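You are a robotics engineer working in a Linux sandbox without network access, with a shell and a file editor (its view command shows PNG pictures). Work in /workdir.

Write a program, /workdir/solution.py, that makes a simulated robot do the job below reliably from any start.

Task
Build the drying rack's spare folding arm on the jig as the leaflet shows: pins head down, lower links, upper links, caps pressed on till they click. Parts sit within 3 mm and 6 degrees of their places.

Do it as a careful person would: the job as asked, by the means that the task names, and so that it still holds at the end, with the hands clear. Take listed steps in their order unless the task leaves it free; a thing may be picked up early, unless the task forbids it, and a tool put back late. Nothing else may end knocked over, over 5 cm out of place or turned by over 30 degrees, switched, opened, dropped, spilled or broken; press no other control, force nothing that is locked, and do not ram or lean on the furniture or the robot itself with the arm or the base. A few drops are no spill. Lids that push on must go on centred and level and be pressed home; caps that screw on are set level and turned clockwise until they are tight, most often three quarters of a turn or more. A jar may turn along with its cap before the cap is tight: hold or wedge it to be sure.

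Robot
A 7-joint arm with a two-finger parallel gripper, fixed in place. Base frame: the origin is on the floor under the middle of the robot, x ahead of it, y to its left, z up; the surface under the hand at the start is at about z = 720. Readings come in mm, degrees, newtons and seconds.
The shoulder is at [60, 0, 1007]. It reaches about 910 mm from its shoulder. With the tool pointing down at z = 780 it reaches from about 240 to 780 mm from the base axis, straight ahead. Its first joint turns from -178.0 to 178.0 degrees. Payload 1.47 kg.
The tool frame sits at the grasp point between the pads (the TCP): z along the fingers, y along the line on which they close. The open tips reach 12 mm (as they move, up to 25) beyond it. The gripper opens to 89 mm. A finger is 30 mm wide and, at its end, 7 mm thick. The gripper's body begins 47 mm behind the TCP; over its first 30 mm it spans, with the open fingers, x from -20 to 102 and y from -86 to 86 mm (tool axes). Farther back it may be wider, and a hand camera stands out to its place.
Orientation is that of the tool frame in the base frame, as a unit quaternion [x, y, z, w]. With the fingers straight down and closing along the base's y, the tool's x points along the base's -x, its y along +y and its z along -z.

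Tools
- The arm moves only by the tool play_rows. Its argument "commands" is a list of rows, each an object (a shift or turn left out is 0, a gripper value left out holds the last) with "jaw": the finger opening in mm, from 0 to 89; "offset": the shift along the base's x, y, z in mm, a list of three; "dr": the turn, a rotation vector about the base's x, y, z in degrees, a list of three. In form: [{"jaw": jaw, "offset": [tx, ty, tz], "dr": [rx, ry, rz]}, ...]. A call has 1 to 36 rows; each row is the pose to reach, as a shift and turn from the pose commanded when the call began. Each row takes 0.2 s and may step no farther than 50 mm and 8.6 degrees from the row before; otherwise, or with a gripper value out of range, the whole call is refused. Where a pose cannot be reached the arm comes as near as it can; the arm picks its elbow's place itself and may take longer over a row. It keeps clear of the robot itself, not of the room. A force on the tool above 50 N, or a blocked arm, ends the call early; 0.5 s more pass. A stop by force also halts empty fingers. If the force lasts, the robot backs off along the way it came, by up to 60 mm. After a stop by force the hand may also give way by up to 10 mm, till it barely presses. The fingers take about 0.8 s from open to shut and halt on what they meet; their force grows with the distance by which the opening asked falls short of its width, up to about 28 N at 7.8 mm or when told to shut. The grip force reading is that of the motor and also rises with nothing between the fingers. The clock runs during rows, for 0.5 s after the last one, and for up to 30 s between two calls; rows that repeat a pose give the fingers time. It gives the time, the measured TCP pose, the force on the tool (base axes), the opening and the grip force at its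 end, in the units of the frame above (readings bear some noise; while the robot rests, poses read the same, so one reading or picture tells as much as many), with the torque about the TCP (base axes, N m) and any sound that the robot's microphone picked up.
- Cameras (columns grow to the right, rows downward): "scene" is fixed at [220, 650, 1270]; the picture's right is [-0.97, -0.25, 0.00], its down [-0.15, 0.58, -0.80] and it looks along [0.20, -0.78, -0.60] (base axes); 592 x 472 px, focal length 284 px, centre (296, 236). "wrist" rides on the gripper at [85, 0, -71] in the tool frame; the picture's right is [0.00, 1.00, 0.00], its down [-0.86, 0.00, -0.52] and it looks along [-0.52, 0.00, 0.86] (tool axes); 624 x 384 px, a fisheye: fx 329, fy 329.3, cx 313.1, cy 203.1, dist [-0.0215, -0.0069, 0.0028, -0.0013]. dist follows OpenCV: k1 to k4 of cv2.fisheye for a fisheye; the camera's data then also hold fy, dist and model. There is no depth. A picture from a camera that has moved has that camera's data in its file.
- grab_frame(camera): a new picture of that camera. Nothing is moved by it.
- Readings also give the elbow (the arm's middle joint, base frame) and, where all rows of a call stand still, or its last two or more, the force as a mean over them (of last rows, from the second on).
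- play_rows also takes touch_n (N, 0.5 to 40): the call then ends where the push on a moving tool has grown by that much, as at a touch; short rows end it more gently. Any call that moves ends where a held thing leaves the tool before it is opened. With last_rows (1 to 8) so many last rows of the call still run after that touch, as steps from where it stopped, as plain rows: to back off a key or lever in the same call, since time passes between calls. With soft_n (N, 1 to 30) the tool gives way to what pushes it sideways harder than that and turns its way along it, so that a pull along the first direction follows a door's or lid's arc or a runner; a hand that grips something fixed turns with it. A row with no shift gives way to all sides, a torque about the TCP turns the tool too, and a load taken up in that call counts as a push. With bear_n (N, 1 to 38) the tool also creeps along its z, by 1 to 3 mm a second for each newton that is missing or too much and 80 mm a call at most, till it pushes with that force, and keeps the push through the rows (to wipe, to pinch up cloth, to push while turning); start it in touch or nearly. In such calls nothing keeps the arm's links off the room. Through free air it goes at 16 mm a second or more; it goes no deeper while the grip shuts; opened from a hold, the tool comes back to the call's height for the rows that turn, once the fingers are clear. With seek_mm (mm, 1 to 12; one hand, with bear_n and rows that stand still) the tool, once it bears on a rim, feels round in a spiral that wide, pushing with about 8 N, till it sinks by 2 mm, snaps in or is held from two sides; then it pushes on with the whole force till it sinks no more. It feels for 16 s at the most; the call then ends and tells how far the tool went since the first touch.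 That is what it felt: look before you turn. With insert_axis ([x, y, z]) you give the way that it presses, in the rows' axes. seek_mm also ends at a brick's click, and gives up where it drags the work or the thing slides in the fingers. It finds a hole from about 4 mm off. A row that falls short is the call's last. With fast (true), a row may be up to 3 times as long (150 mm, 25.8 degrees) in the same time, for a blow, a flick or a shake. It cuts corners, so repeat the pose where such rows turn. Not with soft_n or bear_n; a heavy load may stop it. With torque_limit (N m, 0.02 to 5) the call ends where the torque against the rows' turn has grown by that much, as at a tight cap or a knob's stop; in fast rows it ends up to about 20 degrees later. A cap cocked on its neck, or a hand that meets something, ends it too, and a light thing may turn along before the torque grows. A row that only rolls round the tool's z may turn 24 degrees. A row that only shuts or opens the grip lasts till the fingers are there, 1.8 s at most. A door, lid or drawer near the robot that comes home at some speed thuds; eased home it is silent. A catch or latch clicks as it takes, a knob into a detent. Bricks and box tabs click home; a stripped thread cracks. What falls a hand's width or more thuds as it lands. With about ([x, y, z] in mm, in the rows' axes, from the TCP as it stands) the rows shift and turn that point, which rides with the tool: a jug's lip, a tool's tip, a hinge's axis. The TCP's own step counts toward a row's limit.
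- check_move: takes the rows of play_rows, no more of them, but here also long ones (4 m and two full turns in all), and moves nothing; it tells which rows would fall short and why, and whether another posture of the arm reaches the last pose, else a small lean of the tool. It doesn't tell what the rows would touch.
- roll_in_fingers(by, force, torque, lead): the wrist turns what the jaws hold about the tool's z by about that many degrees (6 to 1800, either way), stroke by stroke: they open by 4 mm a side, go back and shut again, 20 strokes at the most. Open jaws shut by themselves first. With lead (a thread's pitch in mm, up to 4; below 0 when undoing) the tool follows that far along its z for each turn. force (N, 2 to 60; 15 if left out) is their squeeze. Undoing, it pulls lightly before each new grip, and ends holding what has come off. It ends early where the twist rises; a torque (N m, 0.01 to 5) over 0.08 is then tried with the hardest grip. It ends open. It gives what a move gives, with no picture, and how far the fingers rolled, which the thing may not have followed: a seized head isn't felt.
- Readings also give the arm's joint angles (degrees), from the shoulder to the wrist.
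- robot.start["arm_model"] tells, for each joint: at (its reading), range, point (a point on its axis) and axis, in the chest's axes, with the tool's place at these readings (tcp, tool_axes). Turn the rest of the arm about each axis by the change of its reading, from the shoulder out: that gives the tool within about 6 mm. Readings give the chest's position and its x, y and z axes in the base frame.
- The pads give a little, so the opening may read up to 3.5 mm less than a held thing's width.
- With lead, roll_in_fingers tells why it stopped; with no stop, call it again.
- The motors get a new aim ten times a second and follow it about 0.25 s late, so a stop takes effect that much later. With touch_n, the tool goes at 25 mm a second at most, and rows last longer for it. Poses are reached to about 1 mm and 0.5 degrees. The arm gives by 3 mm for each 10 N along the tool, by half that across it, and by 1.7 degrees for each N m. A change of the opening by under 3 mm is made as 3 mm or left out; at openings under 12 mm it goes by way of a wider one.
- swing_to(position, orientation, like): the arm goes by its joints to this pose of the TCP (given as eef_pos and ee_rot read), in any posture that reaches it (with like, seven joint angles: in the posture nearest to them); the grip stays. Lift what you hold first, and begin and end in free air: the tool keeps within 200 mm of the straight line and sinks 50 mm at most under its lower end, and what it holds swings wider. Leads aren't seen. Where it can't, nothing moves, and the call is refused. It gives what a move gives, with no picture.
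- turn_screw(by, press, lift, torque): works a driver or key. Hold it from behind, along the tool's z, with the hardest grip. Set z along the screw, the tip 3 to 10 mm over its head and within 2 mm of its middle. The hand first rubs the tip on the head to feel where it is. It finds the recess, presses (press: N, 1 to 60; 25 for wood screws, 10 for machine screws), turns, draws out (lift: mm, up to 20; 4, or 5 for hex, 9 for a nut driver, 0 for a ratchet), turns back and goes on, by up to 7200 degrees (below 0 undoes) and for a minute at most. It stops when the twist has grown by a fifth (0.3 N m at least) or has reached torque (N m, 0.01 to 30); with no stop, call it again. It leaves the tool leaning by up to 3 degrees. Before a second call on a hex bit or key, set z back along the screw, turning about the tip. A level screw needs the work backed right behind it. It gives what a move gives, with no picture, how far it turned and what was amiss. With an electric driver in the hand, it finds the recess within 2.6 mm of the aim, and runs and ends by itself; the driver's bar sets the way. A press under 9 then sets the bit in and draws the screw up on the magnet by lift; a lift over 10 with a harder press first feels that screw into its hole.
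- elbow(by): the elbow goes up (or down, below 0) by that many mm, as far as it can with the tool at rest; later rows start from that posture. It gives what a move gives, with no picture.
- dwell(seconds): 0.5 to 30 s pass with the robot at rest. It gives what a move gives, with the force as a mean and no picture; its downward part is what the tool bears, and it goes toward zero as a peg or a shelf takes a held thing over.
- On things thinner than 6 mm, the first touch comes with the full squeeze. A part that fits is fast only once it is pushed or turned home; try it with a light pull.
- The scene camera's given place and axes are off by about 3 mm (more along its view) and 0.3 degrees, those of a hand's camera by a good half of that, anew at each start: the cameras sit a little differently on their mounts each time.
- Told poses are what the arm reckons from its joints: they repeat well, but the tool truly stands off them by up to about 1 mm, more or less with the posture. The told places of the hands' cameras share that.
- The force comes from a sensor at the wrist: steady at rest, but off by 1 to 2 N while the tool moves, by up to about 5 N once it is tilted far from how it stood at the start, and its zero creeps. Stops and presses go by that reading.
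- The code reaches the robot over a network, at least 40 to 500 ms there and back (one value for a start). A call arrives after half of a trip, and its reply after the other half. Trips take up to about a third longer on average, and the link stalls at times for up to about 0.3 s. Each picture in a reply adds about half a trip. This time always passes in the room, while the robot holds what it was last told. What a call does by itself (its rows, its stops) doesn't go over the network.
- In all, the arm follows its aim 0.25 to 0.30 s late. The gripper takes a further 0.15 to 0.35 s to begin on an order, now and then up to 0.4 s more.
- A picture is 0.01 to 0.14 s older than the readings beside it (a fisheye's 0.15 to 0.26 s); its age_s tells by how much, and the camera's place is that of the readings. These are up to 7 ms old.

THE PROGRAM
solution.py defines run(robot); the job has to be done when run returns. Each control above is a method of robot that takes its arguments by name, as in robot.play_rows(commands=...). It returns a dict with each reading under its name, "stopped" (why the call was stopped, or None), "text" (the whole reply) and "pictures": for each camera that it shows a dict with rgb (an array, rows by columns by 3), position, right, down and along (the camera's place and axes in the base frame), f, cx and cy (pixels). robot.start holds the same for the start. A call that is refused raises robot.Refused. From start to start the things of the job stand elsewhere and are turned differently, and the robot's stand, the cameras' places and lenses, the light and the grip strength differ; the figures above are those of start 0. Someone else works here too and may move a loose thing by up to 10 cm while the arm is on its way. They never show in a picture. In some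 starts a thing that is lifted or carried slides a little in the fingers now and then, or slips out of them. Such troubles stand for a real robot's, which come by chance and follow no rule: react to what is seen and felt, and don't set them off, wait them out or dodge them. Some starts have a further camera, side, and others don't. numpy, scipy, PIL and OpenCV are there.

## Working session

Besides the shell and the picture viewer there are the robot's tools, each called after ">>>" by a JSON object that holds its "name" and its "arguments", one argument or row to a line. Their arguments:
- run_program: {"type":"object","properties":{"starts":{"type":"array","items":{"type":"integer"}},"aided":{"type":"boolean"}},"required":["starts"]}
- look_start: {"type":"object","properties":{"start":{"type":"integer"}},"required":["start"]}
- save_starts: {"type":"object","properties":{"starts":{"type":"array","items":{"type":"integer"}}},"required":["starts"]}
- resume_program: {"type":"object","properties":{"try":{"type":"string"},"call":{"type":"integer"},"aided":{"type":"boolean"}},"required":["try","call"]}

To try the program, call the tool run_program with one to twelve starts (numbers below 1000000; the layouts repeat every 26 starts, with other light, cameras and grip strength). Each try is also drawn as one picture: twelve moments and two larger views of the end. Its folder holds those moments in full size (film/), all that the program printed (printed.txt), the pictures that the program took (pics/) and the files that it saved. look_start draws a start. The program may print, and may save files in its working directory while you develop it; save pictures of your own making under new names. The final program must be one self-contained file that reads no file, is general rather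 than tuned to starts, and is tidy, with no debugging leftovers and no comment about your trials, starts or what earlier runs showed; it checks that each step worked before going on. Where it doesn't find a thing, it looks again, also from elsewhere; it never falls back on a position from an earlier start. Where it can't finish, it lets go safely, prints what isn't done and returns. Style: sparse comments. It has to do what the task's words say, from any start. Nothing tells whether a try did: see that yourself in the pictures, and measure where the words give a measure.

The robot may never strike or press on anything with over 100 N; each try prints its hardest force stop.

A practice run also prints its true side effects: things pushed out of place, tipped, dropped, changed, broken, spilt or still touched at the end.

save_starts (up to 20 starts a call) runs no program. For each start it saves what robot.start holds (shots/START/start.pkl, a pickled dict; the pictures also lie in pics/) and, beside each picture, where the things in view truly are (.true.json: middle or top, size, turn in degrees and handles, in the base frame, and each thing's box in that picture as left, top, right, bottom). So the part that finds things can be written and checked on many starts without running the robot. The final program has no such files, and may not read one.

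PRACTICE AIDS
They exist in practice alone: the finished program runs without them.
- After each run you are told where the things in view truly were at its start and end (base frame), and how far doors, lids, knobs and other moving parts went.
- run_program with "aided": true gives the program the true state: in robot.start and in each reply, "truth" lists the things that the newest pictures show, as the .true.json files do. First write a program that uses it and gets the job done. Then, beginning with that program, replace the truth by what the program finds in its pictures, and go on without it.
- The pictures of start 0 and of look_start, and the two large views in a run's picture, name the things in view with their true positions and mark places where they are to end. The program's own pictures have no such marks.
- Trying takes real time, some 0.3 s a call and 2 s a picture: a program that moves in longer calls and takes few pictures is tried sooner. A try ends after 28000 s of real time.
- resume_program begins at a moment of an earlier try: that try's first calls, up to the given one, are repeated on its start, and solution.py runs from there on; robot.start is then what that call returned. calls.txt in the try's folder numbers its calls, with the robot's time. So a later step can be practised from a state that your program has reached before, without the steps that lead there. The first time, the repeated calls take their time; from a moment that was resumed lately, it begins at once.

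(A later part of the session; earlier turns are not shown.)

```bash
cd /workdir && cat src/c_find.py
```

```text
def wood_colour(views):
    grid = Grid((300, -500), (700, 500), 4.)
    colours = np.concatenate([colour[seen] for colour, seen in (view.read(grid.points(TABLE)) for view in views)])
    return np.median(colours[colours[:, 0] > np.median(colours[:, 0])], 0).astype(np.float32)


def find_jig(views):
    """The jig, by its four pale rings, with its centre at the height of their tops."""
    grid, best = Grid((330, -330), (790, 330), 2.), (.25, None, None)
    for view in views:
        colour, seen = view.read(grid.points(SOCKET_TOP))
        light = np.ascontiguousarray(colour[..., 3])
        rings = np.minimum(grid.mean(light, 9, 13) - grid.mean(light, 19, 24), .7) * seen
        rings = cv2.dilate(rings, grid.ring(0, 3))
        for yaw in range(-45, 46, 3):
            shifts = np.rint(Plate(np.zeros(3), yaw).place(SOCKETS)[:, :2] / grid.step).astype(int)
            each = [np.roll(rings, -shift, (0, 1)) for shift in shifts]
            score = (np.min(each, 0) + np.mean(each, 0)) / 2
            if score.max() > best[0]:
                best = score.max(), grid.xy[np.unravel_index(score.argmax(), score.shape)], yaw
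    if best[1] is None:
        return None
    pose, value = climb(flat_score(views, JIG_OUTLINE), [*best[1], SOCKET_TOP, best[2]], [3, 3, 0, 3], (3, 1.2), 12)
    return Plate(pose[:3], pose[3]) if value > .3 else None


def calibrate(views, jig):
    """Corrects the camera's mount, which all views share, from where they show the sockets; returns the jig."""
    sights, mount = [], views[0].mount
    for view in views:
        for local, socket in zip(SOCKETS, jig.place(SOCKETS)):
            reach = np.linalg.norm(socket - view.eye) / 250
            if reach < 1.5 and view.read(circle(socket, 19, 12)[None, :, :3])[1].all():
                pose, value = climb(flat_score([view], socket_outline(np.zeros(3))), [*socket, 0], [1.5, 1.5, 0, 0],
                                    (2.5, reach), 9, 60)
                if value > .3:
                    sights.append((view, local, view.project(pose[:3])))

    def misses(x):
        mount[:] = x[4:]
        plate = Plate(x[:3], x[3])
        pixels = [view.project(plate.place(local)) - pixel for view, local, pixel in sights]
        return np.r_[np.ravel(pixels) / .3, (x[2] - SOCKET_TOP) / .5, x[4:7] / 2, x[7:] / .25]

    def slopes(x):
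        return np.transpose([(misses(x + step) - misses(x - step)) / .1 for step in .05 * np.eye(len(x))])
    x = least_squares(misses, np.r_[jig.centre, jig.yaw, mount], slopes, loss='soft_l1').x
    mount[:] = x[4:]
    return Plate(at(x, SOCKET_TOP), x[3])


def best_turns(grid, scores, yaws, least, spacing):
    """Peaks of a stack of maps, one for each yaw, as (score, xy, yaw)."""
    index = np.argmax(scores, 0)
    return [(value, xy, yaws[grid.lookup(index, xy)]) for value, xy in grid.peaks(np.max(scores, 0), least, spacing)]


def find_boards(views, wood):
    grid, yaws = Grid((200, -750), (950, 750), 5.), np.arange(-45, 45, 5)
    colours, seen = zip(*(view.read(grid.points(BOARD_TOP)) for view in views))
    painted = np.clip((wood[1] - np.array(colours)[..., 1] - .08) / .1, 0, 1)
    painted = ((painted * seen).sum(0) / np.maximum(np.sum(seen, 0), 1)).astype(np.float32)
    x, y = BOARD_HALF
    scores = [2.5 * grid.box_mean(painted, yaw, (-x, x), (-y, y))
              - 2 * grid.box_mean(painted, yaw, (-x - 20, x + 20), (-y - 20, y + 20)) for yaw in yaws]
    boards = []
    for _, xy, yaw in best_turns(grid, scores, yaws, .3, 120)[:4]:
        pose, value = climb(flat_score(views, BOARD_OUTLINE), [*xy, BOARD_TOP, yaw], [6, 6, 0, 3], (7, 1.5), 14)
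        if value > .42 and all(apart(pose, board.centre) > 100 for board in boards):
            boards.append(Plate(pose[:3], pose[3], BOARD_HALF))
    return boards


def fit_link(views, near, yaw, spread=(6, 6, 5, 3, 2), reach=(4, .9)):
    pose, value = climb(flat_score(views, LINK_OUTLINE), [*near, yaw, 0], spread, reach, 16, 160)
    axis = turn([0, 0, pose[3]]) @ turn([0, -pose[4], 0])[:, 0]
    return Part(LINK, pose[:3], axis, value)


def squareness(views, link):
    """Above zero if the end that the link's axis points to is the square one."""
    side = np.cross(UP, link.axis)
    total = 0.
    for end in (1, -1):
        for view in views:
            probes = np.array([[[7.6, 7.6], [3.5, 7], [13, 13]], [[7.6, -7.6], [3.5, -7], [13, -13]]])
            colour, seen = view.read(link.centre + end * (PITCH + probes[..., :1]) * link.axis + probes[..., 1:] * side)
            corner, face, beyond = np.moveaxis(colour, 1, 0)
            share = ((corner - beyond) * (face - beyond)).sum(1) / (((face - beyond) ** 2).sum(1) + .05)
            total += end * ((np.clip(share, 0, 1) - .5) * seen.all(1)).sum()
    return total / len(views)


def spot_links(view, wood):
    """Places and yaws of pale bars, as (score, xy, yaw)."""
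    grid, yaws = Grid(view.eye[:2] - 400, view.eye[:2] + 400, 3.), np.arange(0, 180, 5)
    colour, seen = view.read(grid.points(RAIL_TOP))
    colour = colour - wood
    pale = colour[..., 3] - 2 * np.maximum(np.hypot(colour[..., 0] + .27, 1.5 * (colour[..., 1] + .13)) - .12, 0)
    pale = np.clip(pale, -.8, .4) * seen
    length = (-PITCH - 6, PITCH + 6)
    scores = [grid.box_mean(pale, yaw, length, (-6, 6))
              - np.maximum(*(grid.box_mean(pale, yaw, length, ys) for ys in ((-22, -14), (14, 22)))) for yaw in yaws]
    return best_turns(grid, scores, yaws, .4, 30)


def tall_things(views, wood, grid, plates):
    """A safe guess of the heights of what is neither bare table nor a plate, nor small."""
    points = grid.points(TABLE)
    known = np.zeros(points.shape[:2], np.uint8)
    for view in views:
        colour, seen = view.read(points)
        yellow, red, light, _ = np.moveaxis(grid.mean(colour, 0, 4) - wood, 2, 0)
        known |= seen & (abs(yellow - .03) < .15) & (abs(red) < .085) & (light > -.6)
    known = cv2.morphologyEx(known, cv2.MORPH_OPEN, grid.ring(0, 8))
    for plate in plates:
        known |= plate.distance(points) < 12
    unknown = cv2.morphologyEx(1 - known, cv2.MORPH_OPEN, grid.ring(0, 22))
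    unknown = cv2.morphologyEx(unknown, cv2.MORPH_CLOSE, grid.ring(0, 30))
    depth = ndimage.distance_transform_edt(unknown) * grid.step
    return (TABLE + np.minimum(unknown * 20 + 3 * depth, 280)).astype(np.float32)


def refit(plate, views, outline):
    """Follows small shifts of a plate; returns how well it fits."""
    score, known = flat_score(views, outline), np.r_[plate.centre, plate.yaw]
    pose, value = climb(lambda poses, reach: score(poses, reach) - .003 * np.linalg.norm(poses - known, axis=1),
                        known, [2, 2, 0, .7], (2.5, .8), 10, 80)
    if value > .25:
        plate.centre, plate.yaw = pose[:3], pose[3]
    return value


def nearest_views(views, point, count):
    def remoteness(view):
        return np.linalg.norm(view.eye - point) + 1000 * (~view.read(circle(point, 15, 8)[None, :, :3])[1]).mean()
    return sorted(views, key=remoteness)[:count]


class Scene:
    """What is known of the table: fixtures, loose parts and those that are built in."""

    def __init__(self, wood, jig):
        self.wood, self.jig, self.grid = wood, jig, Grid((140, -800), (1000, 800), 4.)
        self.boards, self.loose, self.built, self.marks, self.tall = [], [], [], [], None

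    @property
    def plates(self):
        return [Plate(at(self.jig.centre, JIG_TOP), self.jig.yaw, JIG_HALF)] + self.boards

    def placed(self, seat):
        return seat.moved(turn([0, 0, self.jig.yaw]), self.jig.centre)

    def fixtures(self):
        rails = [Plate(centre, board.yaw, RAIL_HALF) for board in self.boards for centre in board.place(RAILS)]
        return self.plates + rails + [Plate(centre, radius=SOCKET_OUTER) for centre in self.jig.place(SOCKETS)]

    def blocks(self, skip):
        blocks = self.fixtures()
        for part in self.loose + [self.placed(seat) for seat in self.built]:
            if part not in skip:
                hull, yaw = part.hull(), yaw_of(part.axis)
                reach = abs((hull - part.centre) @ turn([0, 0, yaw]))[:, :2].max(0)
                radius = reach.min() * (.9 if abs(part.axis[2]) > .9 else .3)
                blocks.append(Plate(at(part.centre, hull[:, 2].max()), yaw, reach - radius, radius))
        return blocks

    def clearance(self, points, skip=()):
        """The least room that each set of points has, beside or above things; the table itself doesn't count."""
        tall = self.grid.lookup(self.tall, points)
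        room = np.where(tall > TABLE, points[..., 2] - tall, 99.)
        middle = points.reshape(-1, 3).mean(0)
        extent, lowest = np.linalg.norm((points - middle)[..., :2], axis=-1).max(), points[..., 2].min()
        for block in self.blocks(skip):
            if block.centre[2] > lowest - 10 and block.distance(middle) < extent + 25:
                room = np.minimum(room, np.maximum(block.distance(points), 2.5 * (points[..., 2] - block.centre[2])))
        return room.min(-1)

    def levels(self, point, within):
        """Heights of the surfaces that a thing near this point may rest on."""
        under = {block.centre[2] for block in self.blocks(self.loose) if block.distance(point) < within}
        rim = circle(point, within, 12)[:, :3]
        covered = any(plate.distance(rim).max() <= 0 for plate in self.plates)
        return sorted(under if covered else under | {TABLE})

    def is_tall(self, point):
        return self.grid.lookup(self.tall, np.asarray(point)) > TABLE + 40

    def measure(self, views, guess):
        """Fits a part near a guess and lets it rest on the surface that it nearly touches."""
        if guess.kind == LINK:
            return self.measure_link(views, guess.centre, yaw_of(guess.axis))
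        part = fit_round(views, guess.kind, guess.centre, self.wood, self.levels(guess.centre, 15))
        bottom = part.hull()[:, 2].min()
        sink = min((bottom - level for level in self.levels(part.centre, 5)), key=abs)
        if abs(sink) < 4.5:
            sight = np.mean([(view.eye - part.centre) / (view.eye - part.centre)[2] for view in views], 0)
            part.centre = part.centre - sink * sight
        return part

    def measure_link(self, views, near, yaw):
        link = fit_link(views, near, yaw)
        if link.score < .55:
            shifted = [fit_link(views, link.centre + s * PITCH * link.axis, yaw) for s in (-1, 1)]
            link = max([link] + shifted, key=lambda fit: fit.score)
        top = min((level + LINK_THICK for level in (TABLE, BOARD_TOP, JIG_TOP, RAIL_TOP)),
                  key=lambda level: abs(level - link.centre[2]))
        if abs(top - link.centre[2]) < 4 and abs(link.axis[2]) < .04:
            link = fit_link(views, at(link.centre, top), yaw_of(link.axis), (1.5, 1.5, 0, .7, 0), (1.5, .9))
        if squareness(views, link) < 0:
            link.axis = -link.axis
        return link

    def is_known(self, find, skip=None):
        """Whether a find is just a socket, a mark or some part that is already accounted for."""
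        others = [part for part in self.loose + [self.placed(seat) for seat in self.built] if part is not skip]
        if find.kind == LINK:
            return any(part.kind == LINK and apart(find.centre, part.centre) < 25 and abs(find.axis @ part.axis) > .9
                       for part in others)
        places = [part.centre for part in others if part.kind in (PIN, find.kind)] + self.marks
        if find.kind == CAP:
            places += list(self.jig.place(SOCKETS))
            if any(part.kind == LINK and Plate(part.centre, yaw_of(part.axis), (PITCH, 0)).distance(at(find.centre, 0))
                   < LINK_HALF + 2 for part in others):
                return True
        return any(apart(find.centre, place) < 14 for place in places)

    def update(self, views):
        """Finds the boards, the tall things and the loose parts anew."""
        self.boards = find_boards(views, self.wood)
        self.tall, self.loose = tall_things(views, self.wood, self.grid, self.plates), []
        grid = Grid((180, -720), (900, 720), 1.5)
        for kind in (LINK, PIN, CAP):
            if kind == LINK:
                finds = [Part(kind, at(xy, RAIL_TOP), heading(yaw), value)
                         for view in views for value, xy, yaw in spot_links(view, self.wood)]
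            else:
                finds = [Part(kind, at(xy, BOARD_TOP), UP, value)
                         for view in views for value, xy in grid.peaks(spot(view, kind, grid, self.wood), SPOT[kind], 12)]
            tried, others = [], list(self.loose)
            for find in sorted(finds, key=lambda find: -find.score):
                fresh = len(tried) < 12 and all(apart(find.centre, place) > 14 for place in tried)
                if fresh and not self.is_tall(find.centre) and not self.is_known(find):
                    tried.append(find.centre)
                    part = self.measure(nearest_views(views, find.centre, 3), find)
                    if part.score > FIT[kind] and not self.is_known(part):
                        self.loose.append(part)
            wanted = len(SOCKETS) - sum(seat.kind == kind for seat in self.built)
            self.loose = others + sorted(self.loose[len(others):], key=lambda part: -part.score)[:wanted]

    def follow(self, view, part, radius):
        """Where a view shows a loose part, which may have been moved by up to radius; None if it doesn't."""
        if part.kind == LINK:
            finds = [Part(LINK, at(xy, RAIL_TOP), heading(yaw)) for _, xy, yaw in spot_links(view, self.wood)]
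        else:
            grid = Grid(part.centre - radius - 20, part.centre + radius + 20, 1.5)
            finds = [Part(part.kind, at(xy, part.centre[2]), UP) for _, xy in
                     grid.peaks(spot(view, part.kind, grid, self.wood, part.centre[2] + 4), SPOT[part.kind], 12)]
        for find in sorted(finds, key=lambda find: apart(find.centre, part.centre))[:6]:
            distance = apart(find.centre, part.centre)
            if distance < 14 and part.kind != LINK:
                return part
            if distance < radius and not self.is_tall(find.centre) and not self.is_known(find, part):
                find = self.measure([view], find)
                if find.score > FIT[part.kind] and not self.is_known(find, part):
                    return find
        return None
```

```bash
cd /workdir && cat src/d_arm.py src/e_plan.py
```

```text
def finger_points(opening):
    """The outside of the fingers in the tool frame."""
    xs, points = np.linspace(-PAD_HALF, PAD_HALF, 9), []
    for side, (out, back) in product((-1, 1), ((0, 0), (PAD_THICK, 0), (14, 21), (30, 36))):
        points.append(box_points(xs[::1 if back == 0 else 2], [side * (opening / 2 + out)], [PAD_REACH - back]))
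    return np.concatenate(points)


# The gripper's body, the camera and the wrist in the tool frame.
BODY = np.concatenate([box_points([-20, 20, 60, 102], [-86, -43, 0, 43, 86], [-47]),
                       box_points([112], [-30, 0, 30], [-61, -110])]
                      + [54 * heading(np.arange(0., 360, 30)) - back * UP for back in (78, 150, 230)])


class Arm:
    def __init__(self, robot):
        self.robot, start = robot, robot.start
        model, origin, chest = start['arm_model'], start['chest position'], np.array(start['chest axes'], float)
        self.zero, self.limits = np.array(model['at']), np.array(model['range']).T
        self.pivots, self.axes = origin + np.array(model['point']) @ chest, unit(model['axis']) @ chest
        self.tool = origin + np.array(model['tcp']) @ chest, (np.array(model['tool_axes']) @ chest).T
        self.jaw, self.held_width, self.clicks = 89., None, 0
        self.note(start)

    def note(self, reply, aim=None):
        """Takes in a reply; returns whether the call ran to its end."""
        self.position = np.array(reply['eef_pos'], float)
        self.rotation = Rotation.from_quat(reply['ee_rot']).as_matrix()
        self.joints, self.width = np.array(reply['joint angles'], float), reply['grip_width']
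        self.aim = aim if aim and not reply['stopped'] else (self.position, self.rotation)
        self.clicks += any(word in str(reply.get('heard')) for word in ('snap', 'click'))
        if self.held_width and self.width < self.held_width / 3:
            self.held_width = None
            raise Dropped
        return not reply['stopped']

    @property
    def yaw(self):
        return yaw_of(self.rotation[:, 1]) + 90

    def forward(self, joints):
        """The tool's position and rotation, and the joints' pivots and axes."""
        rotation, shift, pivots, axes = np.eye(3), np.zeros(3), [], []
        for pivot, axis, step in zip(self.pivots, self.axes, turn(self.axes * (joints - self.zero)[:, None])):
            pivots.append(rotation @ pivot + shift)
            axes.append(rotation @ axis)
            rotation, shift = rotation @ step, shift + rotation @ (pivot - step @ pivot)
        return rotation @ self.tool[0] + shift, rotation @ self.tool[1], np.array(pivots), np.array(axes)

    def posture(self, position, rotation):
        """Joint angles for a pose, with the elbow up and room to all limits; None if there are none."""
        bearing = yaw_of(position - self.pivots[0])
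        sideways = rotation[:, 2] @ heading(bearing + 90)
        twist = 40 * np.sign(sideways) * (abs(sideways) > .5)
        joints, free = np.array([bearing - 1.5 * twist, 10, twist, 120, 0, 60, 0]), [0, 1, 3, 4, 5, 6]
        joints[6] = wrap(bearing - yaw_of(rotation[:, 1]) - 90)
        for _ in range(50):
            reached, turned, pivots, axes = self.forward(joints)
            error = np.r_[(position - reached) / 300, Rotation.from_matrix(rotation @ turned.T).as_rotvec()]
            if abs(error).max() < 3e-4:
                joints[6] = wrap(joints[6])
                inside = (joints > self.limits[0] + 8).all() and (joints < self.limits[1] - 8).all()
                return joints if inside and joints[3] > 32 else None
            slopes = np.vstack([np.cross(axes, reached - pivots).T / 300, axes.T])[:, free]
            step = np.linalg.solve(slopes.T @ slopes + 1e-3 * np.eye(6), slopes.T @ error)
            joints[free] += np.degrees(step * min(1, .3 / abs(step).max()))
        return None

    def swing(self, position, rotation, posture):
        reply = self.robot.swing_to(position=position.tolist(), like=posture.tolist(),
                                    orientation=Rotation.from_matrix(rotation).as_quat().tolist())
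        return self.note(reply, (position, rotation))

    def move(self, position, rotation=None, step=25., rest=1, **guard):
        """Goes straight to a pose; returns False if something stopped it."""
        rotation = self.aim[1] if rotation is None else rotation
        shift, spin = position - self.aim[0], Rotation.from_matrix(rotation @ self.aim[1].T).as_rotvec(degrees=True)
        count = int(min(max(np.linalg.norm(shift) / step, np.linalg.norm(spin) / 6), 33)) + 1
        rows = [{'jaw': self.jaw, 'offset': (shift * k / count).tolist(), 'dr': (spin * k / count).tolist()}
                for k in range(1, count + 1)]
        reply = self.robot.play_rows(commands=rows + rows[-1:] * rest, **guard)
        if not self.note(reply, (position, rotation)) and guard and apart(shift, (0, 0)) < 1:
            self.aim = at(position, self.position[2]), rotation
        return not reply['stopped']

    def lower(self, height, slow_from, force=4.):
        """Goes straight down to a height or to a touch, gently for the last part; returns how far it fell short."""
        place = self.aim[0]
        if self.aim[0][2] < slow_from + 1 or self.move(at(place, slow_from), step=5., rest=0, touch_n=6.):
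            self.move(at(place, height), step=1.2, touch_n=force)
        return self.position[2] - height

    def rise(self, height):
        self.move(at(self.aim[0], self.aim[0][2] + 20), step=7., rest=0)
        if self.aim[0][2] < height:
            self.move(at(self.aim[0], height))

    def grip(self, jaw, rows=3):
        self.jaw, self.held_width = float(jaw), self.held_width if jaw == 0 else None
        self.note(self.robot.play_rows(commands=[{'jaw': self.jaw}] * rows), self.aim)

    def press(self, force, rows=3, **seek):
        self.note(self.robot.play_rows(commands=[{'jaw': self.jaw}] * rows, bear_n=force, **seek))

    def look(self, mount, jaw=None):
        self.grip(self.jaw if jaw is None else jaw, 2)
        picture = self.robot.grab_frame(camera='wrist')['pictures']['wrist']
        return View(picture, self.position, self.rotation, self.width, mount)


@dataclass
class Pinch:
    """A family of grips on a spot of a part. Shifts are the spot's place along the pads; the first are the best."""
    cost: float
    spot: np.ndarray
    tips: float
    yaws: np.ndarray
    shifts: tuple
    openings: tuple
    ready: bool = False
    endwise: bool = False


@dataclass
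class Grasp:
    cost: float
    pinch: Pinch
    yaw: float
    position: np.ndarray
    rotation: np.ndarray
    opening: float
    ready: bool


def pinches(part, floor, pinned_end):
    """Ways to take a part: ready to be built in, fit to be turned over, or just good enough to move it."""
    centre, axis, bottom = part.centre, part.axis, part.hull()[:, 2].min()
    along, anyhow, low = yaw_of(axis), np.arange(0., 360, 10), floor + 1.2
    both = along + np.array([0, 180])
    loosely = (both[:, None] + [0, -10, 10]).ravel()
    if part.kind == LINK:
        for (cost, offset), back in product(((0, 30), (3, 27), (3, 33), (15, -30), (30, 68), (35, -68)), (0, 1)):
            spot = centre + pinned_end * offset * axis
            yaw = yaw_of(pinned_end * np.sign(offset) * axis) + 180 * back
            yield Pinch(cost + 8 * back, spot, max(spot[2] - LINK_THICK - 1, low - .4), np.array([yaw]), (0,), (36, 28),
                        abs(offset) < 40)
    elif part.kind == PIN and part.tilt < 25:
        for cost, height in ((0, 10), (6, 15), (12, 19)):
            yield Pinch(cost, centre, bottom + height, anyhow, (0, -5, 5, -9, 9), (26, 18), part.tilt < 8)
    elif part.kind == CAP and abs(axis[2]) > .8:
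        if axis[2] < 0:
            yield Pinch(0, centre, bottom + 2.5, anyhow, (-10,), (34, 28))
        for cost, height in ((0, 3), (8, 6.5), (25, 10.3)):
            yield Pinch(cost + 30 * (axis[2] < 0), centre, bottom + height, anyhow, (0, -5, 5, -9, 9), (34, 28),
                        height < 7 and part.tilt < 8)
    elif part.kind == PIN:
        head, shank = centre - 10 * axis, centre + 3 * axis
        yield Pinch(0, shank, max(shank[2] - 6, low), along + np.array([0, -6, 6]), (-6.5,), (28, 22))
        for cost, depth in ((25, 7.3), (32, 3.5)):
            yield Pinch(cost, head, max(head[2] - depth, low), loosely, (0, -6, 6, -11, 11), (28, 23))
            yield Pinch(cost + 2, shank, max(shank[2] - depth, low), loosely, (0, -6, 6, -12, 12), (26, 22))
        if abs(axis[2]) < .4:
            yield Pinch(45, head, head[2] + 4.4, loosely + 90, (0, -6, 6), (20, 15), endwise=True)
    else:
        yield Pinch(0, centre, max(centre[2] - 7.5, low), along + np.array([0, -6, 6]), (-11,), (34, 28))
        for cost, depth in ((25, 7.5), (32, 3)):
            yield Pinch(cost, centre, max(centre[2] - depth, low), loosely, (0, -6, 6, -11, 11), (34, 28))
        for cost, height in ((28, -5), (36, 1), (42, 4)):
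            yield Pinch(cost, centre, centre[2] + height, loosely + 90, (0, -6, 6), (28, 22), endwise=True)


def reach_lean(arm, point):
    """The least outward lean with which the hand gets to a point."""
    bearing = yaw_of(point - arm.pivots[0])
    for lean in range(0, 25, 2):
        if all(arm.posture(at(point, z) + 4 * heading(bearing), hand(bearing, lean)) is not None
               for z in (point[2] + PAD_REACH, HOVER)):
            return turn(-lean * heading(bearing + 90))
    return np.eye(3)


def plan_grasp(scene, arm, part, pinned_end=1):
    """The best grip for which the hand has room, or None."""
    floor = max([level for level in scene.levels(part.centre, 1) if level < part.centre[2]], default=TABLE)
    lean, options = reach_lean(arm, part.centre), []
    upright = np.allclose(lean, np.eye(3))
    for pinch in pinches(part, floor, pinned_end):
        rotations = np.array([lean @ hand(yaw) for yaw in pinch.yaws])
        for shift, opening in product(pinch.shifts, pinch.openings):
            fingers = finger_points(opening) @ rotations.transpose(0, 2, 1)
            positions = at(pinch.spot, pinch.tips + 3) - rotations @ [shift, 0, PAD_REACH - 3]
            positions[:, 2] = pinch.tips - fingers[..., 2].min(1)
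            points = positions[:, None] + np.concatenate([fingers, BODY @ rotations.transpose(0, 2, 1)], 1)
            for yaw, position, rotation, room in zip(pinch.yaws, positions, rotations, scene.clearance(points, [part])):
                repeats = sum(abs(wrap(2 * (yaw - old.yaw))) < 50 and abs(pinch.tips - old.pinch.tips) < 2.5
                              and apart(position, old.position) < 8 for old in part.missed if old)
                cost = (pinch.cost + .5 * abs(shift - pinch.shifts[0]) + .4 * (pinch.openings[0] - opening)
                        + max(0, 7 - room) ** 2 + .02 * abs(wrap(yaw - arm.yaw)) + 30 * repeats
                        + .5 * (len(pinch.yaws) < 10) * abs(wrap(2 * (yaw - pinch.yaws[0]))) / 2)
                if room > 1:
                    options.append(Grasp(cost, pinch, yaw, position, rotation, opening,
                                         pinch.ready and (upright or part.kind == LINK)))
    for grasp in sorted(options, key=lambda grasp: grasp.cost)[:200]:
        if all(arm.posture(at(grasp.position, z), grasp.rotation) is not None for z in (grasp.position[2], HOVER)):
            return grasp
    return None


def in_hand(arm, part, pinch):
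    """The part in the tool frame, once the pads have centred and aligned it."""
    held = part.moved(arm.rotation.T, -arm.rotation.T @ arm.position)
    spot, offset = arm.rotation.T @ (pinch.spot - arm.position), (part.centre - pinch.spot) @ part.axis
    held.axis = unit(held.axis * ([0, 1, 0] if pinch.endwise else [1, 0, 1]))
    held.centre = spot * [1, 0, 1] + offset * held.axis
    return held


def righting_tilt(held):
    """The hand's tilt for setting a part down, so that it falls upright or a cap gets a quarter turn nearer."""
    if abs(held.axis[1]) > .5:
        return 0.
    wanted = np.degrees(np.arctan2(held.axis[0], -held.axis[2]))
    if held.kind == LINK:
        return float(np.clip(wrap(2 * wanted - 180) / 2, -25, 25))
    if held.kind == CAP and abs(wanted) > 150:
        wanted = wanted % 360 - 90
    for tilt in np.linspace(np.clip(wanted, -30, 80), 0, 81):
        down = hand(0, tilt).T @ -UP
        lowest = (held.hull() @ down).max()
        if (BODY @ down).max() < lowest - 1.5 and (finger_points(0) @ down).max() < lowest + 2:
            return float(tilt) if abs(tilt - wanted) < 36 else 0.
    return 0.
```

```bash
cd /workdir && cat src/f_job.py src/z_dev.py
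```

```text
def seats():
    """The steps in order: name, the part as it must end up on the jig, its pinned end and how far it slides on."""
    for n, socket in enumerate(SOCKETS, 1):
        yield f'pin {n}', Part(PIN, socket + (13 - SOCKET_DEPTH) * UP, UP), 1, SOCKET_DEPTH
    for layer, name, pairs in ((1, 'lower', ((1, 0), (2, 3))), (2, 'upper', ((1, 3), (2, 0)))):
        for n, (middle, end) in enumerate(pairs, 1):
            towards = unit(SOCKETS[end] - SOCKETS[middle])
            pinned_end = int(np.sign(towards[1]))
            link = Part(LINK, SOCKETS[middle] + layer * LINK_THICK * UP, pinned_end * towards)
            yield f'{name} link {n}', link, pinned_end, 25 - layer * LINK_THICK
    for n, socket in enumerate(SOCKETS, 1):
        yield f'cap {n}', Part(CAP, socket + 18 * UP, UP), 1, 9.


class Job:
    def __init__(self, robot):
        self.arm, self.mount, self.scene, self.held = Arm(robot), np.zeros(6), None, None
        self.steps, self.surveys = list(seats()), 0

    # Moving about

    def hand_points(self, opening=None):
        points = [finger_points(self.arm.width if opening is None else opening), BODY]
        return np.concatenate(points + ([self.held.hull(-UP)] if self.held else []))

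    def room(self, poses):
        points = self.hand_points(max(self.arm.width, self.arm.jaw))
        points = np.array([position + points @ rotation.T for position, rotation in poses])
        return np.minimum(self.scene.clearance(points), points[..., 2].min(1) - TABLE)

    def can_hover(self, position, rotation):
        return self.arm.posture(position, rotation) is not None and self.room([(position, rotation)])[0] > 10

    def swing(self, position, rotation):
        """Goes to a pose through free air, by a detour if need be."""
        arm, ends = self.arm, [self.arm.aim, (position, rotation)]
        for up, back in ((0, 0), (50, 0), (50, 80), (130, 60), (130, 160)):
            stops = [(p + up * UP - back * unit(at(p, 0)) * (apart(p, (0, 0)) > 520), r) for p, r in ends if up]
            legs = [(*pose, arm.posture(*pose)) for pose in stops + ends[1:]]
            if any(leg[2] is None for leg in legs):
                continue
            if self.scene is not None and self.scene.tall is not None:
                postures = [arm.joints] + [leg[2] for leg in legs]
                room = self.room([arm.forward(q)[:2] for a, b in zip(postures, postures[1:])
                                  for q in np.linspace(a, b, int(abs(b - a).max() / 4) + 4)])
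                if room.min() < min(10, room[0] - 1, room[-1] - 1):
                    continue
            if all(arm.swing(*leg) for leg in legs):
                return
            arm.rise(arm.position[2] + 40)
            raise Blocked('the arm met something on its way')
        raise Blocked('there is no free way for the arm')

    def look_from(self, point, rotation, jaw=None):
        self.swing(point, rotation)
        return self.arm.look(self.mount, jaw)

    def free_yaws(self, point, yaws, lean=np.eye(3)):
        return [yaw for yaw in yaws if self.can_hover(at(point, HOVER), lean @ hand(yaw))]

    # Finding things

    def survey(self):
        """Looks the table over, from other places each time."""
        if self.surveys >= 9:
            raise Trouble('a part is nowhere to be seen')
        far, near = ([(-400, -135, 135, 400), (350, 0, -350)], [(-520, -260, 0, 260, 520), (480, 170, -170, -480)],
                     [(-460, -200, 70, 330), (420, 90, -90, -420)])[self.surveys % 3]
        poses = ([(at((563 - max(abs(y) - 400, 0) / 2, y), 946), hand(y / 25, 31)) for y in far]
                 + [(at((428, y), 966), hand(y / 25, 10)) for y in near])
        self.surveys += 1
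        self.arm.grip(0)
        scene, self.scene = self.scene, None
        try:
            if self.arm.position[2] < 940:
                self.arm.rise(940)
            views = [self.look_from(*pose) for pose in poses]
        finally:
            self.scene = scene
        if scene is None or refit(scene.jig, views, JIG_OUTLINE) < .3:
            jig = find_jig(views)
            if jig is None:
                return self.survey() if self.surveys < 3 else self.give_up('the jig is nowhere to be seen')
            self.scene = scene or Scene(wood_colour(views), jig)
            self.scene.jig = jig
        if scene is None:
            self.scene.tall = tall_things(views, self.scene.wood, self.scene.grid, self.scene.plates)
            self.arm.grip(89)
            above = [self.look_from(at(jig.centre, 850), hand(yaw)) for yaw in (90, 0, -90, -160)]
            for _ in range(2):
                self.scene.jig = calibrate(views + above, self.scene.jig)
        self.scene.update(views)

    def give_up(self, why):
        raise Trouble(why)

    def choose(self, kind, pinned_end):
        """The next part of a kind to go for, or the part that is in its way."""
        while not any(part.kind == kind and len(part.missed) < 5 for part in self.scene.loose):
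            self.survey()

        def effort(part):
            grasp = plan_grasp(self.scene, self.arm, part, pinned_end)
            return 40 * len(part.missed) + (grasp.cost if grasp else 100) + .03 * apart(part.centre, self.arm.position)
        return min((part for part in self.scene.loose if part.kind == kind), key=effort)

    def inspect(self, part, pinned_end):
        """Measures a part from two sides, the last look being from right above the grasp; returns that grasp."""
        scene, arm, views = self.scene, self.arm, []
        for _ in range(8):
            grasp = plan_grasp(scene, arm, part, pinned_end)
            enough = len(views) >= (1 if part.kind == LINK else 2)
            if enough and (grasp is None or len(views) > 3
                           or apart(grasp.position, arm.position) < 15 and abs(wrap(grasp.yaw - arm.yaw)) < 12):
                return grasp
            if grasp and (views or part.kind == LINK):
                pose = at(grasp.position, HOVER), grasp.rotation
            else:
                pose = self.side_view(part.centre, grasp.yaw if grasp else arm.yaw)
            views.append(self.look_from(*pose, jaw=60))
            found = scene.follow(views[-1], part, 135)
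            if found is None:
                break
            if apart(found.centre, part.centre) > 8:
                views = views[-1:] if apart(found.centre, part.centre) < 25 else []
            if len(views) > 1 or views and part.kind == LINK:
                found = scene.measure(views[-3:], found)
                if found.score < FIT[part.kind]:
                    scene.marks.append(found.centre)
                    break
                for board in scene.boards:
                    if board.distance(part.centre) < 40:
                        refit(board, views, BOARD_OUTLINE)
            part.centre, part.axis = found.centre, found.axis
        scene.loose.remove(part)
        return None

    def side_view(self, point, yaw):
        """A hover pose that looks at a point from the side opposite to yaw, or as near to that as there is room."""
        lean = reach_lean(self.arm, point)
        for height, offset in product((HOVER, HOVER + 50, HOVER + 110), (150, 120, 90, 60, 30, 0)):
            for side in sorted((yaw + offset, yaw - offset), key=lambda side: abs(wrap(side - yaw_of(point)))):
                if self.can_hover(at(point, height), lean @ hand(side)):
                    return at(point, height), lean @ hand(side)
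        raise Blocked('there is no room to look at a part')

    # Taking and setting down

    def take(self, part, grasp):
        arm, height = self.arm, grasp.position[2]
        arm.jaw = float(grasp.opening)
        if apart(grasp.position, arm.position) > 30 or abs(wrap(grasp.yaw - arm.yaw)) > 20:
            self.swing(at(grasp.position, HOVER), grasp.rotation)
        arm.move(at(grasp.position, HOVER - 10), grasp.rotation, rest=3)
        short = arm.lower(height, part.hull()[:, 2].max() + PAD_REACH + 4)
        if short < 2.5:
            arm.grip(0)
            if arm.width > 4:
                self.held, arm.held_width = in_hand(arm, part, grasp.pinch), arm.width
                self.scene.loose.remove(part)
            else:
                arm.grip(grasp.opening)
        if not self.held:
            part.missed.append(grasp)
        arm.rise(HOVER)
        return self.held is not None

    def free_spot(self, tilt):
        """A pose for setting the held part down on the open table in front of the jig."""
        scene, held = self.scene, self.held
        wish = scene.jig.centre - [170, 0, 0]
        spots = sorted(box_points(np.arange(330, 461, 26), np.arange(-330, 331, 30), [TABLE]),
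                       key=lambda spot: abs(spot[0] - wish[0]) + .3 * abs(spot[1] - wish[1]))
        for margin, spot in product((45, 20), spots):
            if scene.clearance(np.vstack([spot, circle(spot, 15, 8)[:, :3]])) < margin:
                continue
            for yaw in sorted((90, -90, 120, -120), key=lambda yaw: abs(yaw) + .1 * abs(wrap(yaw - self.arm.yaw))):
                rotation = hand(yaw, tilt)
                position = spot - rotation @ held.centre
                position[2] = TABLE - (held.hull(-UP) @ rotation[2]).min()
                points = position + self.hand_points(40) @ rotation.T
                if scene.clearance(points) > 12 and self.arm.posture(position, rotation) is not None \
                        and self.can_hover(at(position, HOVER), rotation):
                    return position, rotation
        raise Trouble('there is no room to set a part down')

    def set_aside(self):
        """Sets the held part down in the open, turned towards upright."""
        arm = self.arm
        position, rotation = self.free_spot(righting_tilt(self.held))
        self.swing(at(position, HOVER), rotation)
        arm.lower(position[2] - 5, position[2] + 12, 3.)
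        self.scene.loose.append(self.release(arm.width + 18))

    def release(self, jaw):
        """Lets go and rises; returns the part as it was left."""
        part, self.held = self.held.moved(self.arm.rotation, self.arm.position), None
        self.arm.grip(jaw, 5)
        self.arm.rise(HOVER)
        return part

    def fetch(self, kind, pinned_end):
        """One go at getting a part into the hand the right way up; returns whether it is there."""
        part = self.choose(kind, pinned_end)
        grasp = self.inspect(part, pinned_end)
        if grasp is None and part in self.scene.loose:
            part.missed.append(None)
            near = [other for other in self.scene.loose
                    if other is not part and other.kind != LINK and apart(other.centre, part.centre) < 70]
            if near:
                part = min(near, key=lambda other: apart(other.centre, part.centre))
                grasp = self.inspect(part, pinned_end)
        if grasp is None or not self.take(part, grasp):
            return False
        if part.kind == kind and grasp.ready and abs(self.arm.width - GRIP_WIDTH[kind]) < 2:
            return True
        self.set_aside()
        return False

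    # Building in

    def pose_for(self, seat, yaw):
        """The tool's pose with the held part on its seat."""
        target, held = self.scene.placed(seat), self.held
        if held.kind == LINK:
            yaw = yaw_of(target.axis * np.sign(held.axis[0]))
            tilt = np.degrees(np.arctan(held.axis[2] / held.axis[0]))
        else:
            tilt = np.degrees(np.arctan2(held.axis[0], -held.axis[2]))
        rotation = hand(yaw, tilt)
        return target.centre - rotation @ held.centre, rotation

    def install(self, seat, depth):
        """Brings the held part home; returns whether it went there."""
        arm, kind, clicks = self.arm, seat.kind, self.arm.clicks
        target = self.scene.placed(seat)
        yaw = self.free_yaws(target.centre, (0, -45, 45, -90, 90))[0]
        for _ in range(3):
            position, rotation = self.pose_for(seat, yaw)
            view = self.look_from(at(position, HOVER), rotation)
            self.check_hold(view)
            position, rotation = self.pose_for(seat, yaw)
            arm.move(at(position, HOVER - 5), rotation, rest=2)
            short = arm.lower(position[2] - 3, position[2] + depth + 5, 3.5) - 3
            if short > 2.5 + (kind == CAP):
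                arm.press(8., seek_mm=5.)
                short = arm.position[2] - position[2]
            if kind == CAP and short < 4:
                for rows in (8, 20):
                    if arm.clicks == clicks:
                        arm.press(38., rows)
                return arm.clicks > clicks
            if short < 2.5 or kind == PIN:
                return True
            arm.rise(HOVER)
        return False

    def check_hold(self, view):
        pass

    def verify(self, seat, part):
        """Looks whether a part that was just let go sits on its seat; if not, it counts as loose again."""
        scene, arm, target = self.scene, self.arm, self.scene.placed(seat)
        views = [arm.look(self.mount, 60)]
        if seat.kind != LINK:
            views.append(self.look_from(*self.side_view(target.centre, arm.yaw)))
        return True

    def build(self, seat, pinned_end, depth):
        for _ in range(16):
            try:
                if not self.fetch(seat.kind, pinned_end):
                    continue
                if not self.install(seat, depth):
                    self.arm.rise(HOVER)
                    self.set_aside()
                elif self.verify(seat, self.release(self.arm.width + 10)):
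                    self.scene.built.append(seat)
                    return
            except Dropped:
                part, self.held = self.held.moved(self.arm.rotation, self.arm.position), None
                part.centre[2] = BOARD_TOP + 7
                self.scene.loose.append(part)
                self.arm.rise(HOVER)
        raise Trouble('too many tries have failed')

    def run(self):
        self.survey()
        while self.steps:
            self.build(*self.steps[0][1:])
            self.steps.pop(0)
        self.arm.rise(950)


def run(robot):
    job = Job(robot)
    try:
        job.run()
    except Trouble as trouble:
        print(f'Not done: {", ".join(step[0] for step in job.steps)}; {trouble}.')


# ---- development logging
import pickle, time, traceback, functools
np.set_printoptions(precision=1, suppress=True, linewidth=200)
LOG, REC, T0 = [], [], time.time()
NAMES = {'pivot pin': PIN, 'pin cap': CAP, 'flat link': LINK}
STATE = {'truth': None, 'calls': 0, 'pic': 0}
def log(*a, loud=False):
    line = '%d ' % STATE['calls'] + ' '.join(x if isinstance(x, str) else '%.2f' % x if isinstance(x, float) else str(x) for x in a)
    LOG.append(line)
    if loud: print(line)
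def show(p):
    if p is None: return 'None'
    s = '%s %s t%.0f y%.0f s%.2f' % (p.kind, p.centre, p.tilt, yaw_of(p.axis), p.score)
    T = [t for t in STATE['truth'] or [] if NAMES.get(t['name']) == p.kind]
    if T:
        t = min(T, key=lambda t: apart(t['centre'], p.centre)); s += ' (err %s T%s)' % (p.centre - t['centre'] - (2.5 * UP if p.kind == LINK else 0), t.get('tilt'))
    return s
def spy(cls, name, after):
    f = getattr(cls, name)
    @functools.wraps(f)
    def g(*a, **k):
        r = f(*a, **k); after(r, *a, **k); return r
    setattr(cls, name, g)
_note = Arm.note
def note(self, reply, aim=None):
    STATE['reply'] = reply
    if reply['stopped'] and not any(w in reply['stopped'] for w in ('as much as was asked', 'it sank')): log('STOP', reply['stopped'][:150], np.array(reply['eef_pos']), loud=True)
    if reply.get('heard') not in (None, 'snap'): log('HEARD', reply['heard'], loud=True)
    try: return _note(self, reply, aim)
    except Dropped:
        log('DROPPED at', np.array(reply['eef_pos']), loud=True); raise
Arm.note = note
def looked(v, arm, *a, **k):
    v.call = STATE['calls']
    REC.append(dict(call=v.call, pic=v.picture, p=v.tcp, R=v.rotation, width=arm.width, truth=STATE['truth'], mount=v.mount.copy(), held=None if not STATE['job'].held else (STATE['job'].held.kind, STATE['job'].held.centre.copy(), STATE['job'].held.axis.copy())))
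spy(Arm, 'look', looked)
spy(Arm, 'lower', lambda r, arm, h, *a: log('  lower', h, 'short', float(r), 'F', np.array(STATE['reply']['ft_force'])))
spy(Arm, 'press', lambda r, arm, f, *a, **k: log('  press', f, k, arm.position, STATE['reply'].get('the tool went since the first touch'), STATE['reply'].get('heard'), str(STATE['reply']['stopped'])[:45]))
spy(Arm, 'swing', lambda r, arm, p, R, q: abs(arm.joints - q).max() > 6 and log('  posture', q, arm.joints))
def surveyed(r, job):
    log('survey', job.surveys, 'jig', job.scene.jig.centre, job.scene.jig.yaw, 'mount', job.mount, [b.centre[:2] for b in job.scene.boards], loud=job.surveys > 1)
    for p in job.scene.loose: log('   ', show(p))
spy(Job, 'survey', surveyed)
spy(Job, 'inspect', lambda g, job, part, e: log('inspect', show(part), 'GONE' if part not in job.scene.loose else 'NOGRASP' if g is None else 'cost %.0f/%.0f yaw %.0f z %.1f open %d %s' % (g.cost, g.pinch.cost, g.yaw, g.position[2], g.opening, 'ready' * g.ready), loud=g is None))
spy(Job, 'take', lambda r, job, part, g: log('  take', r, job.arm.width, job.held and job.held.centre, loud=not r))
spy(Job, 'free_spot', lambda r, job, tilt: log('  aside', job.held.kind, 'tilt', tilt, r[0]))
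spy(Job, 'install', lambda r, job, seat, d: log('  install', seat.kind, r, loud=not r))
spy(Job, 'verify', lambda r, job, seat, *a: log('  verify', seat.kind, r, loud=not r))
def run(robot, _run=run):
    _init = Job.__init__
    class Proxy:
        start = robot.start
        def __getattr__(self, name):
            def call(**k):
                r = getattr(robot, name)(**k); STATE['calls'] += 1
                if 'truth' in r and name == 'grab_frame': STATE['truth'] = r['truth']
                return r
            return call
    def init(self, robot): STATE['job'] = self; _init(self, robot)
    Job.__init__ = init
    try: _run(Proxy())
    except Exception: print(traceback.format_exc()[-900:])
    job = STATE['job']
    print('calls', STATE['calls'], 'robot s', STATE['reply']['time_s'], 'real s %.0f' % (time.time() - T0), 'asides', sum('aside' in l for l in LOG))
    open('log.txt', 'w').write('\n'.join(LOG) + '\n')
    for r in REC: r['pic'] = {k: v for k, v in r['pic'].items() if k != 'rgb'}
    pickle.dump(dict(rec=REC, wood=job.scene and job.scene.wood, jig=job.scene and (job.scene.jig.centre, job.scene.jig.yaw)), open('rec.pkl', 'wb'))
```

```bash
cd /workdir && cat /tmp/lib2.py /tmp/t8.py; ls runs/012_start2 | head; cat runs/012_start2/log.txt | cut -c1-200 | tail -70
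```

```text
import pickle,glob,sys,time,types
exec(''.join(open('/workdir/src/'+n).read() for n in ('a_head.py','b_view.py','c_find.py','d_arm.py','e_plan.py','f_job.py')))
np.set_printoptions(precision=1,suppress=True,linewidth=200)
def load(run):
    run=glob.glob(f'/workdir/runs/{run}*')[0]
    d=pickle.load(open(run+'/rec.pkl','rb')); mount=d['rec'][-1]['mount']; V={}
    files=sorted(glob.glob(run+'/pics/*_wrist.png'))[1:]
    for r,f in zip(d['rec'],files):
        r['pic']['rgb']=cv2.imread(f)[...,::-1].copy()
        v=View(r['pic'],r['p'],r['R'],r['width'],mount); v.r=r; v.held=r['held'] and Part(*r['held']); V[r['call']]=v
    return V,d['wood'],Plate(*d['jig'])
def crop(v,c,S=70,k=4,img=None):
    img=v.picture['rgb'] if img is None else img
    u=v.project(c); o=np.rint(u).astype(int)-S//2
    im=np.pad(img,((S,S),(S,S),(0,0)))[o[1]+S:o[1]+2*S,o[0]+S:o[0]+2*S]
    return cv2.resize(im,None,fx=k,fy=k,interpolation=cv2.INTER_CUBIC),lambda P:(v.project(P)-o+.5)*k-.5
def draw(im,pr,v,p,col):
    if p.kind==LINK:
        side=unit(np.cross(UP,p.axis)); pts=p.centre+LINK_OUTLINE[:,:1]*p.axis+LINK_OUTLINE[:,1:2]*side
    else:
        pts,n,w=round_outline(p.kind,p.centre[None],p.axis[None],v.eye); pts=pts[0][w[0]>0]
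    for q in pr(pts): cv2.circle(im,tuple(int(round(a)) for a in q),1,col,-1)
def sheet(ims,cols):
    while len(ims)%cols: ims.append(ims[0]*0)
    cv2.imwrite('/workdir/v/m.png',np.vstack([np.hstack(ims[i:i+cols]) for i in range(0,len(ims),cols)])[...,::-1])
exec(open('/tmp/lib2.py').read())
V,wood,jig=load('012'); ims=[]
print(list(V))
for c,v in V.items():
    if v.held:
        p=v.held.moved(v.rotation,v.tcp); j=Plate(jig.centre.copy(),jig.yaw); s=refit(j,[v],JIG_OUTLINE)
        o='%d %s jig %.2f %s %.1f'%(c,p.kind,s,(j.centre-jig.centre)[:2],j.yaw-jig.yaw)
        im,pr=crop(v,p.centre,*( (100,3) if p.kind!=LINK else (300,1)))
        if p.kind==LINK: im,pr=crop(v,v.tcp+v.rotation@[25,0,20],300,1)
        draw(im,pr,v,p,(255,0,0)); ims.append(im)
        if p.kind==LINK:
            l=fit_link([v],p.centre,yaw_of(p.axis),(3,3,2,1,2),(2.5,.6)); o+=' link %.2f %s %s'%(l.score,v.rotation.T@(l.centre-p.centre),np.degrees(v.rotation.T@(l.axis-p.axis)))
        print(o)
S=jig.place(SOCKETS)
for (a,b),s,kind in zip([(60,63),(87,90),(114,117),(177,180),(284,287)],[0,1,2,3,0],[PIN]*4+[CAP]):
    t=S[s]+UP*(7 if kind==PIN else 18); p=fit_round([V[a],V[b]],kind,t,wood,[732,746,752] if kind==PIN else [762,772]); print(kind,p.centre-t,'%.0f %.2f'%(p.tilt,p.score))
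    for x in (a,b): im,pr=crop(V[x],t,100,3); draw(im,pr,V[x],p,(255,0,0)); ims.append(im)
for c,(n,seat,e,d) in zip((200,220,240,260),list(seats())[4:8]):
    t=seat.moved(turn([0,0,jig.yaw]),jig.centre); l=fit_link([V[c]],t.centre,yaw_of(t.axis),(3,3,3,1,2),(2.5,.8)); print(n,l.centre-t.centre,np.degrees(l.axis-t.axis),'%.2f'%l.score)
    im,pr=crop(V[c],t.centre,300,1); draw(im,pr,V[c],l,(255,0,0)); ims.append(im)
sheet(ims,6)
calls.txt
film
film.png
log.txt
pics
printed.txt
rec.pkl
solution.py
63   verify pin True
69 inspect pin [541.8 218.2 742. ] t0 y0 s0.37 (err [-0.2 -0.8  0. ] T0) cost 0/0 yaw 20 z 764.0 open 26 ready
72   lower 764.00 short -0.20 F [-0.3  0.   0.1]
75   take True 7.50 [-0. -0. 22.]
81   lower 778.00 short 8.20 F [-0.2  0.1 -0.1]
82   press 8.00 {'seek_mm': 5.0} [537.  -20.2 781. ] [-1.2, -0.1, -5.6] None stopped in row 3: it sank and bears again, or
82   install pin True
90   verify pin True
96 inspect pin [ 464.4 -389.6  742. ] t0 y0 s0.34 (err [-0.6 -0.6  0. ] T0) cost 0/0 yaw 0 z 764.0 open 26 ready
99   lower 764.00 short 0.20 F [-0.2 -0.1 -0.1]
102   take True 8.10 [ 0.   0.  22.3]
108   lower 778.30 short 8.20 F [-0.1  0.   0.2]
109   press 8.00 {'seek_mm': 5.0} [ 537.9 -140.2  780.8] [-0.1, 0.2, -0.5] None None
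109   install pin True
117   verify pin True
123 inspect pin [ 684.5 -382.   726.7] t103 y-2 s0.46 (err [ 0.5 -1.   0.7] T103) cost 25/25 yaw -2 z 748.2 open 28 
126   lower 748.24 short -0.34 F [-0.1 -0.2 -0.1]
129   take True 15.60 [ 9.7  0.  22.2]
129   aside pin tilt 0.00 [356.  -80.3 749.7]
132   lower 744.69 short 4.51 F [ 0.   0.  -0.4]
141 inspect pin [356.1 -90.1 726.7] t103 y-88 s0.46 (err [ 0.1 -1.1  0.7] T103) cost 0/0 yaw -88 z 746.2 open 28 
144   lower 746.20 short 0.20 F [ 0.1 -0.1  0. ]
147   take True 8.10 [-9.7 -0.  19.7]
147   aside pin tilt 72.00 [356.  -74.3 750.6]
150   lower 745.55 short 5.65 F [1.2 0.5 0.6]
159 inspect pin [354.6 -79.7 733. ] t0 y0 s0.46 (err [-0.4 -0.7  0. ] T0) cost 0/0 yaw 60 z 755.0 open 26 ready
162   lower 755.00 short 0.30 F [-0.1 -0.1 -0.1]
165   take True 7.50 [ 0.3  0.  22.3]
171   lower 778.30 short 8.60 F [-0.3 -0.1  0.1]
172   press 8.00 {'seek_mm': 5.0} [481.6 -80.3 781.3] [-1.1, 0.0, -5.6] None stopped in row 3: it sank and bears again, or
172   install pin True
180   verify pin True
183 inspect link [ 571.5 -383.   746. ] t90 y89 s0.65 (err [-0.5 -1.   0.5] T0) cost 3/3 yaw -91 z 765.0 open 36 ready
186   lower 765.00 short -0.30 F [-0.1 -0.2 -0.1]
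189   take True 20.00 [-27.2   0.   18.9]
195   lower 772.90 short 3.00 F [0.  0.2 0.3]
195   install link True
200   verify link True
203 inspect link [580.9 221.4 746. ] t90 y91 s0.72 (err [-0.1 -0.6  0.5] T0) cost 3/3 yaw 91 z 765.0 open 36 ready
206   lower 765.00 short -0.10 F [-0.1 -0.2 -0.2]
209   take True 20.00 [-26.8   0.   19.2]
215   lower 773.20 short 3.10 F [0.  0.1 0.1]
215   install link True
220   verify link True
223 inspect link [ 626.6 -383.3  746. ] t90 y89 s0.66 (err [-0.4 -0.3  0.5] T0) cost 3/3 yaw -91 z 765.0 open 36 ready
226   lower 765.00 short 0.40 F [ 0.1 -0.1 -0.2]
229   take True 20.00 [-27.3  -0.   19.6]
235   lower 778.60 short 3.10 F [0.  0.1 0.8]
235   install link True
240   verify link True
243 inspect link [635.8 222.2 746. ] t90 y91 s0.69 (err [-0.2  0.2  0.5] T0) cost 3/3 yaw 91 z 765.0 open 36 ready
246   lower 765.00 short 0.00 F [ 0.   0.1 -0.2]
249   take True 20.00 [-27.1  -0.   19.2]
255   lower 778.30 short 3.00 F [-0.2  0.   0.3]
255   install link True
260   verify link True
266 inspect cap [ 411.4 -368.4  727. ] t0 y0 s0.38 (err [-0.6 -1.4  0. ] T0) cost 0/0 yaw 260 z 748.0 open 34 ready
269   lower 748.00 short -0.20 F [-0.1 -0.1 -0.1]
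272   take True 18.70 [-0.1  0.  20.9]
278   lower 787.90 short 3.40 F [ 0.1 -0.1  0.7]
279   press 38.00 {} [596.3 -80.7 787. ] None snap None
279   install cap True
287   verify cap True
288   posture [ 22.1   1.7   0.  141.1   0.   37.1  12.1] [ 16.    1.6   6.1 141.4  -0.4  37.   12.3]
291   posture [  23.2    0.7    0.   142.4    0.    36.9 -126.8] [  14.2    0.6    8.9  142.5    0.1   36.7 -126.9]
293 inspect cap [437.9 149.8 727. ] t180 y-180 s0.37 (err [ 0.9 -1.2  0. ] T180) cost 0/0 yaw 150 z 747.5 open 34 
296   lower 747.50 short 0.10 F [0.  0.2 0.1]
299   take True 18.70 [-9.6 -0.  20.6]
299   aside cap tilt 70.00 [ 356.  -106.1  747.2]
302   lower 742.25 short 3.45 F [ 2.  -0.9 -2.4]
```

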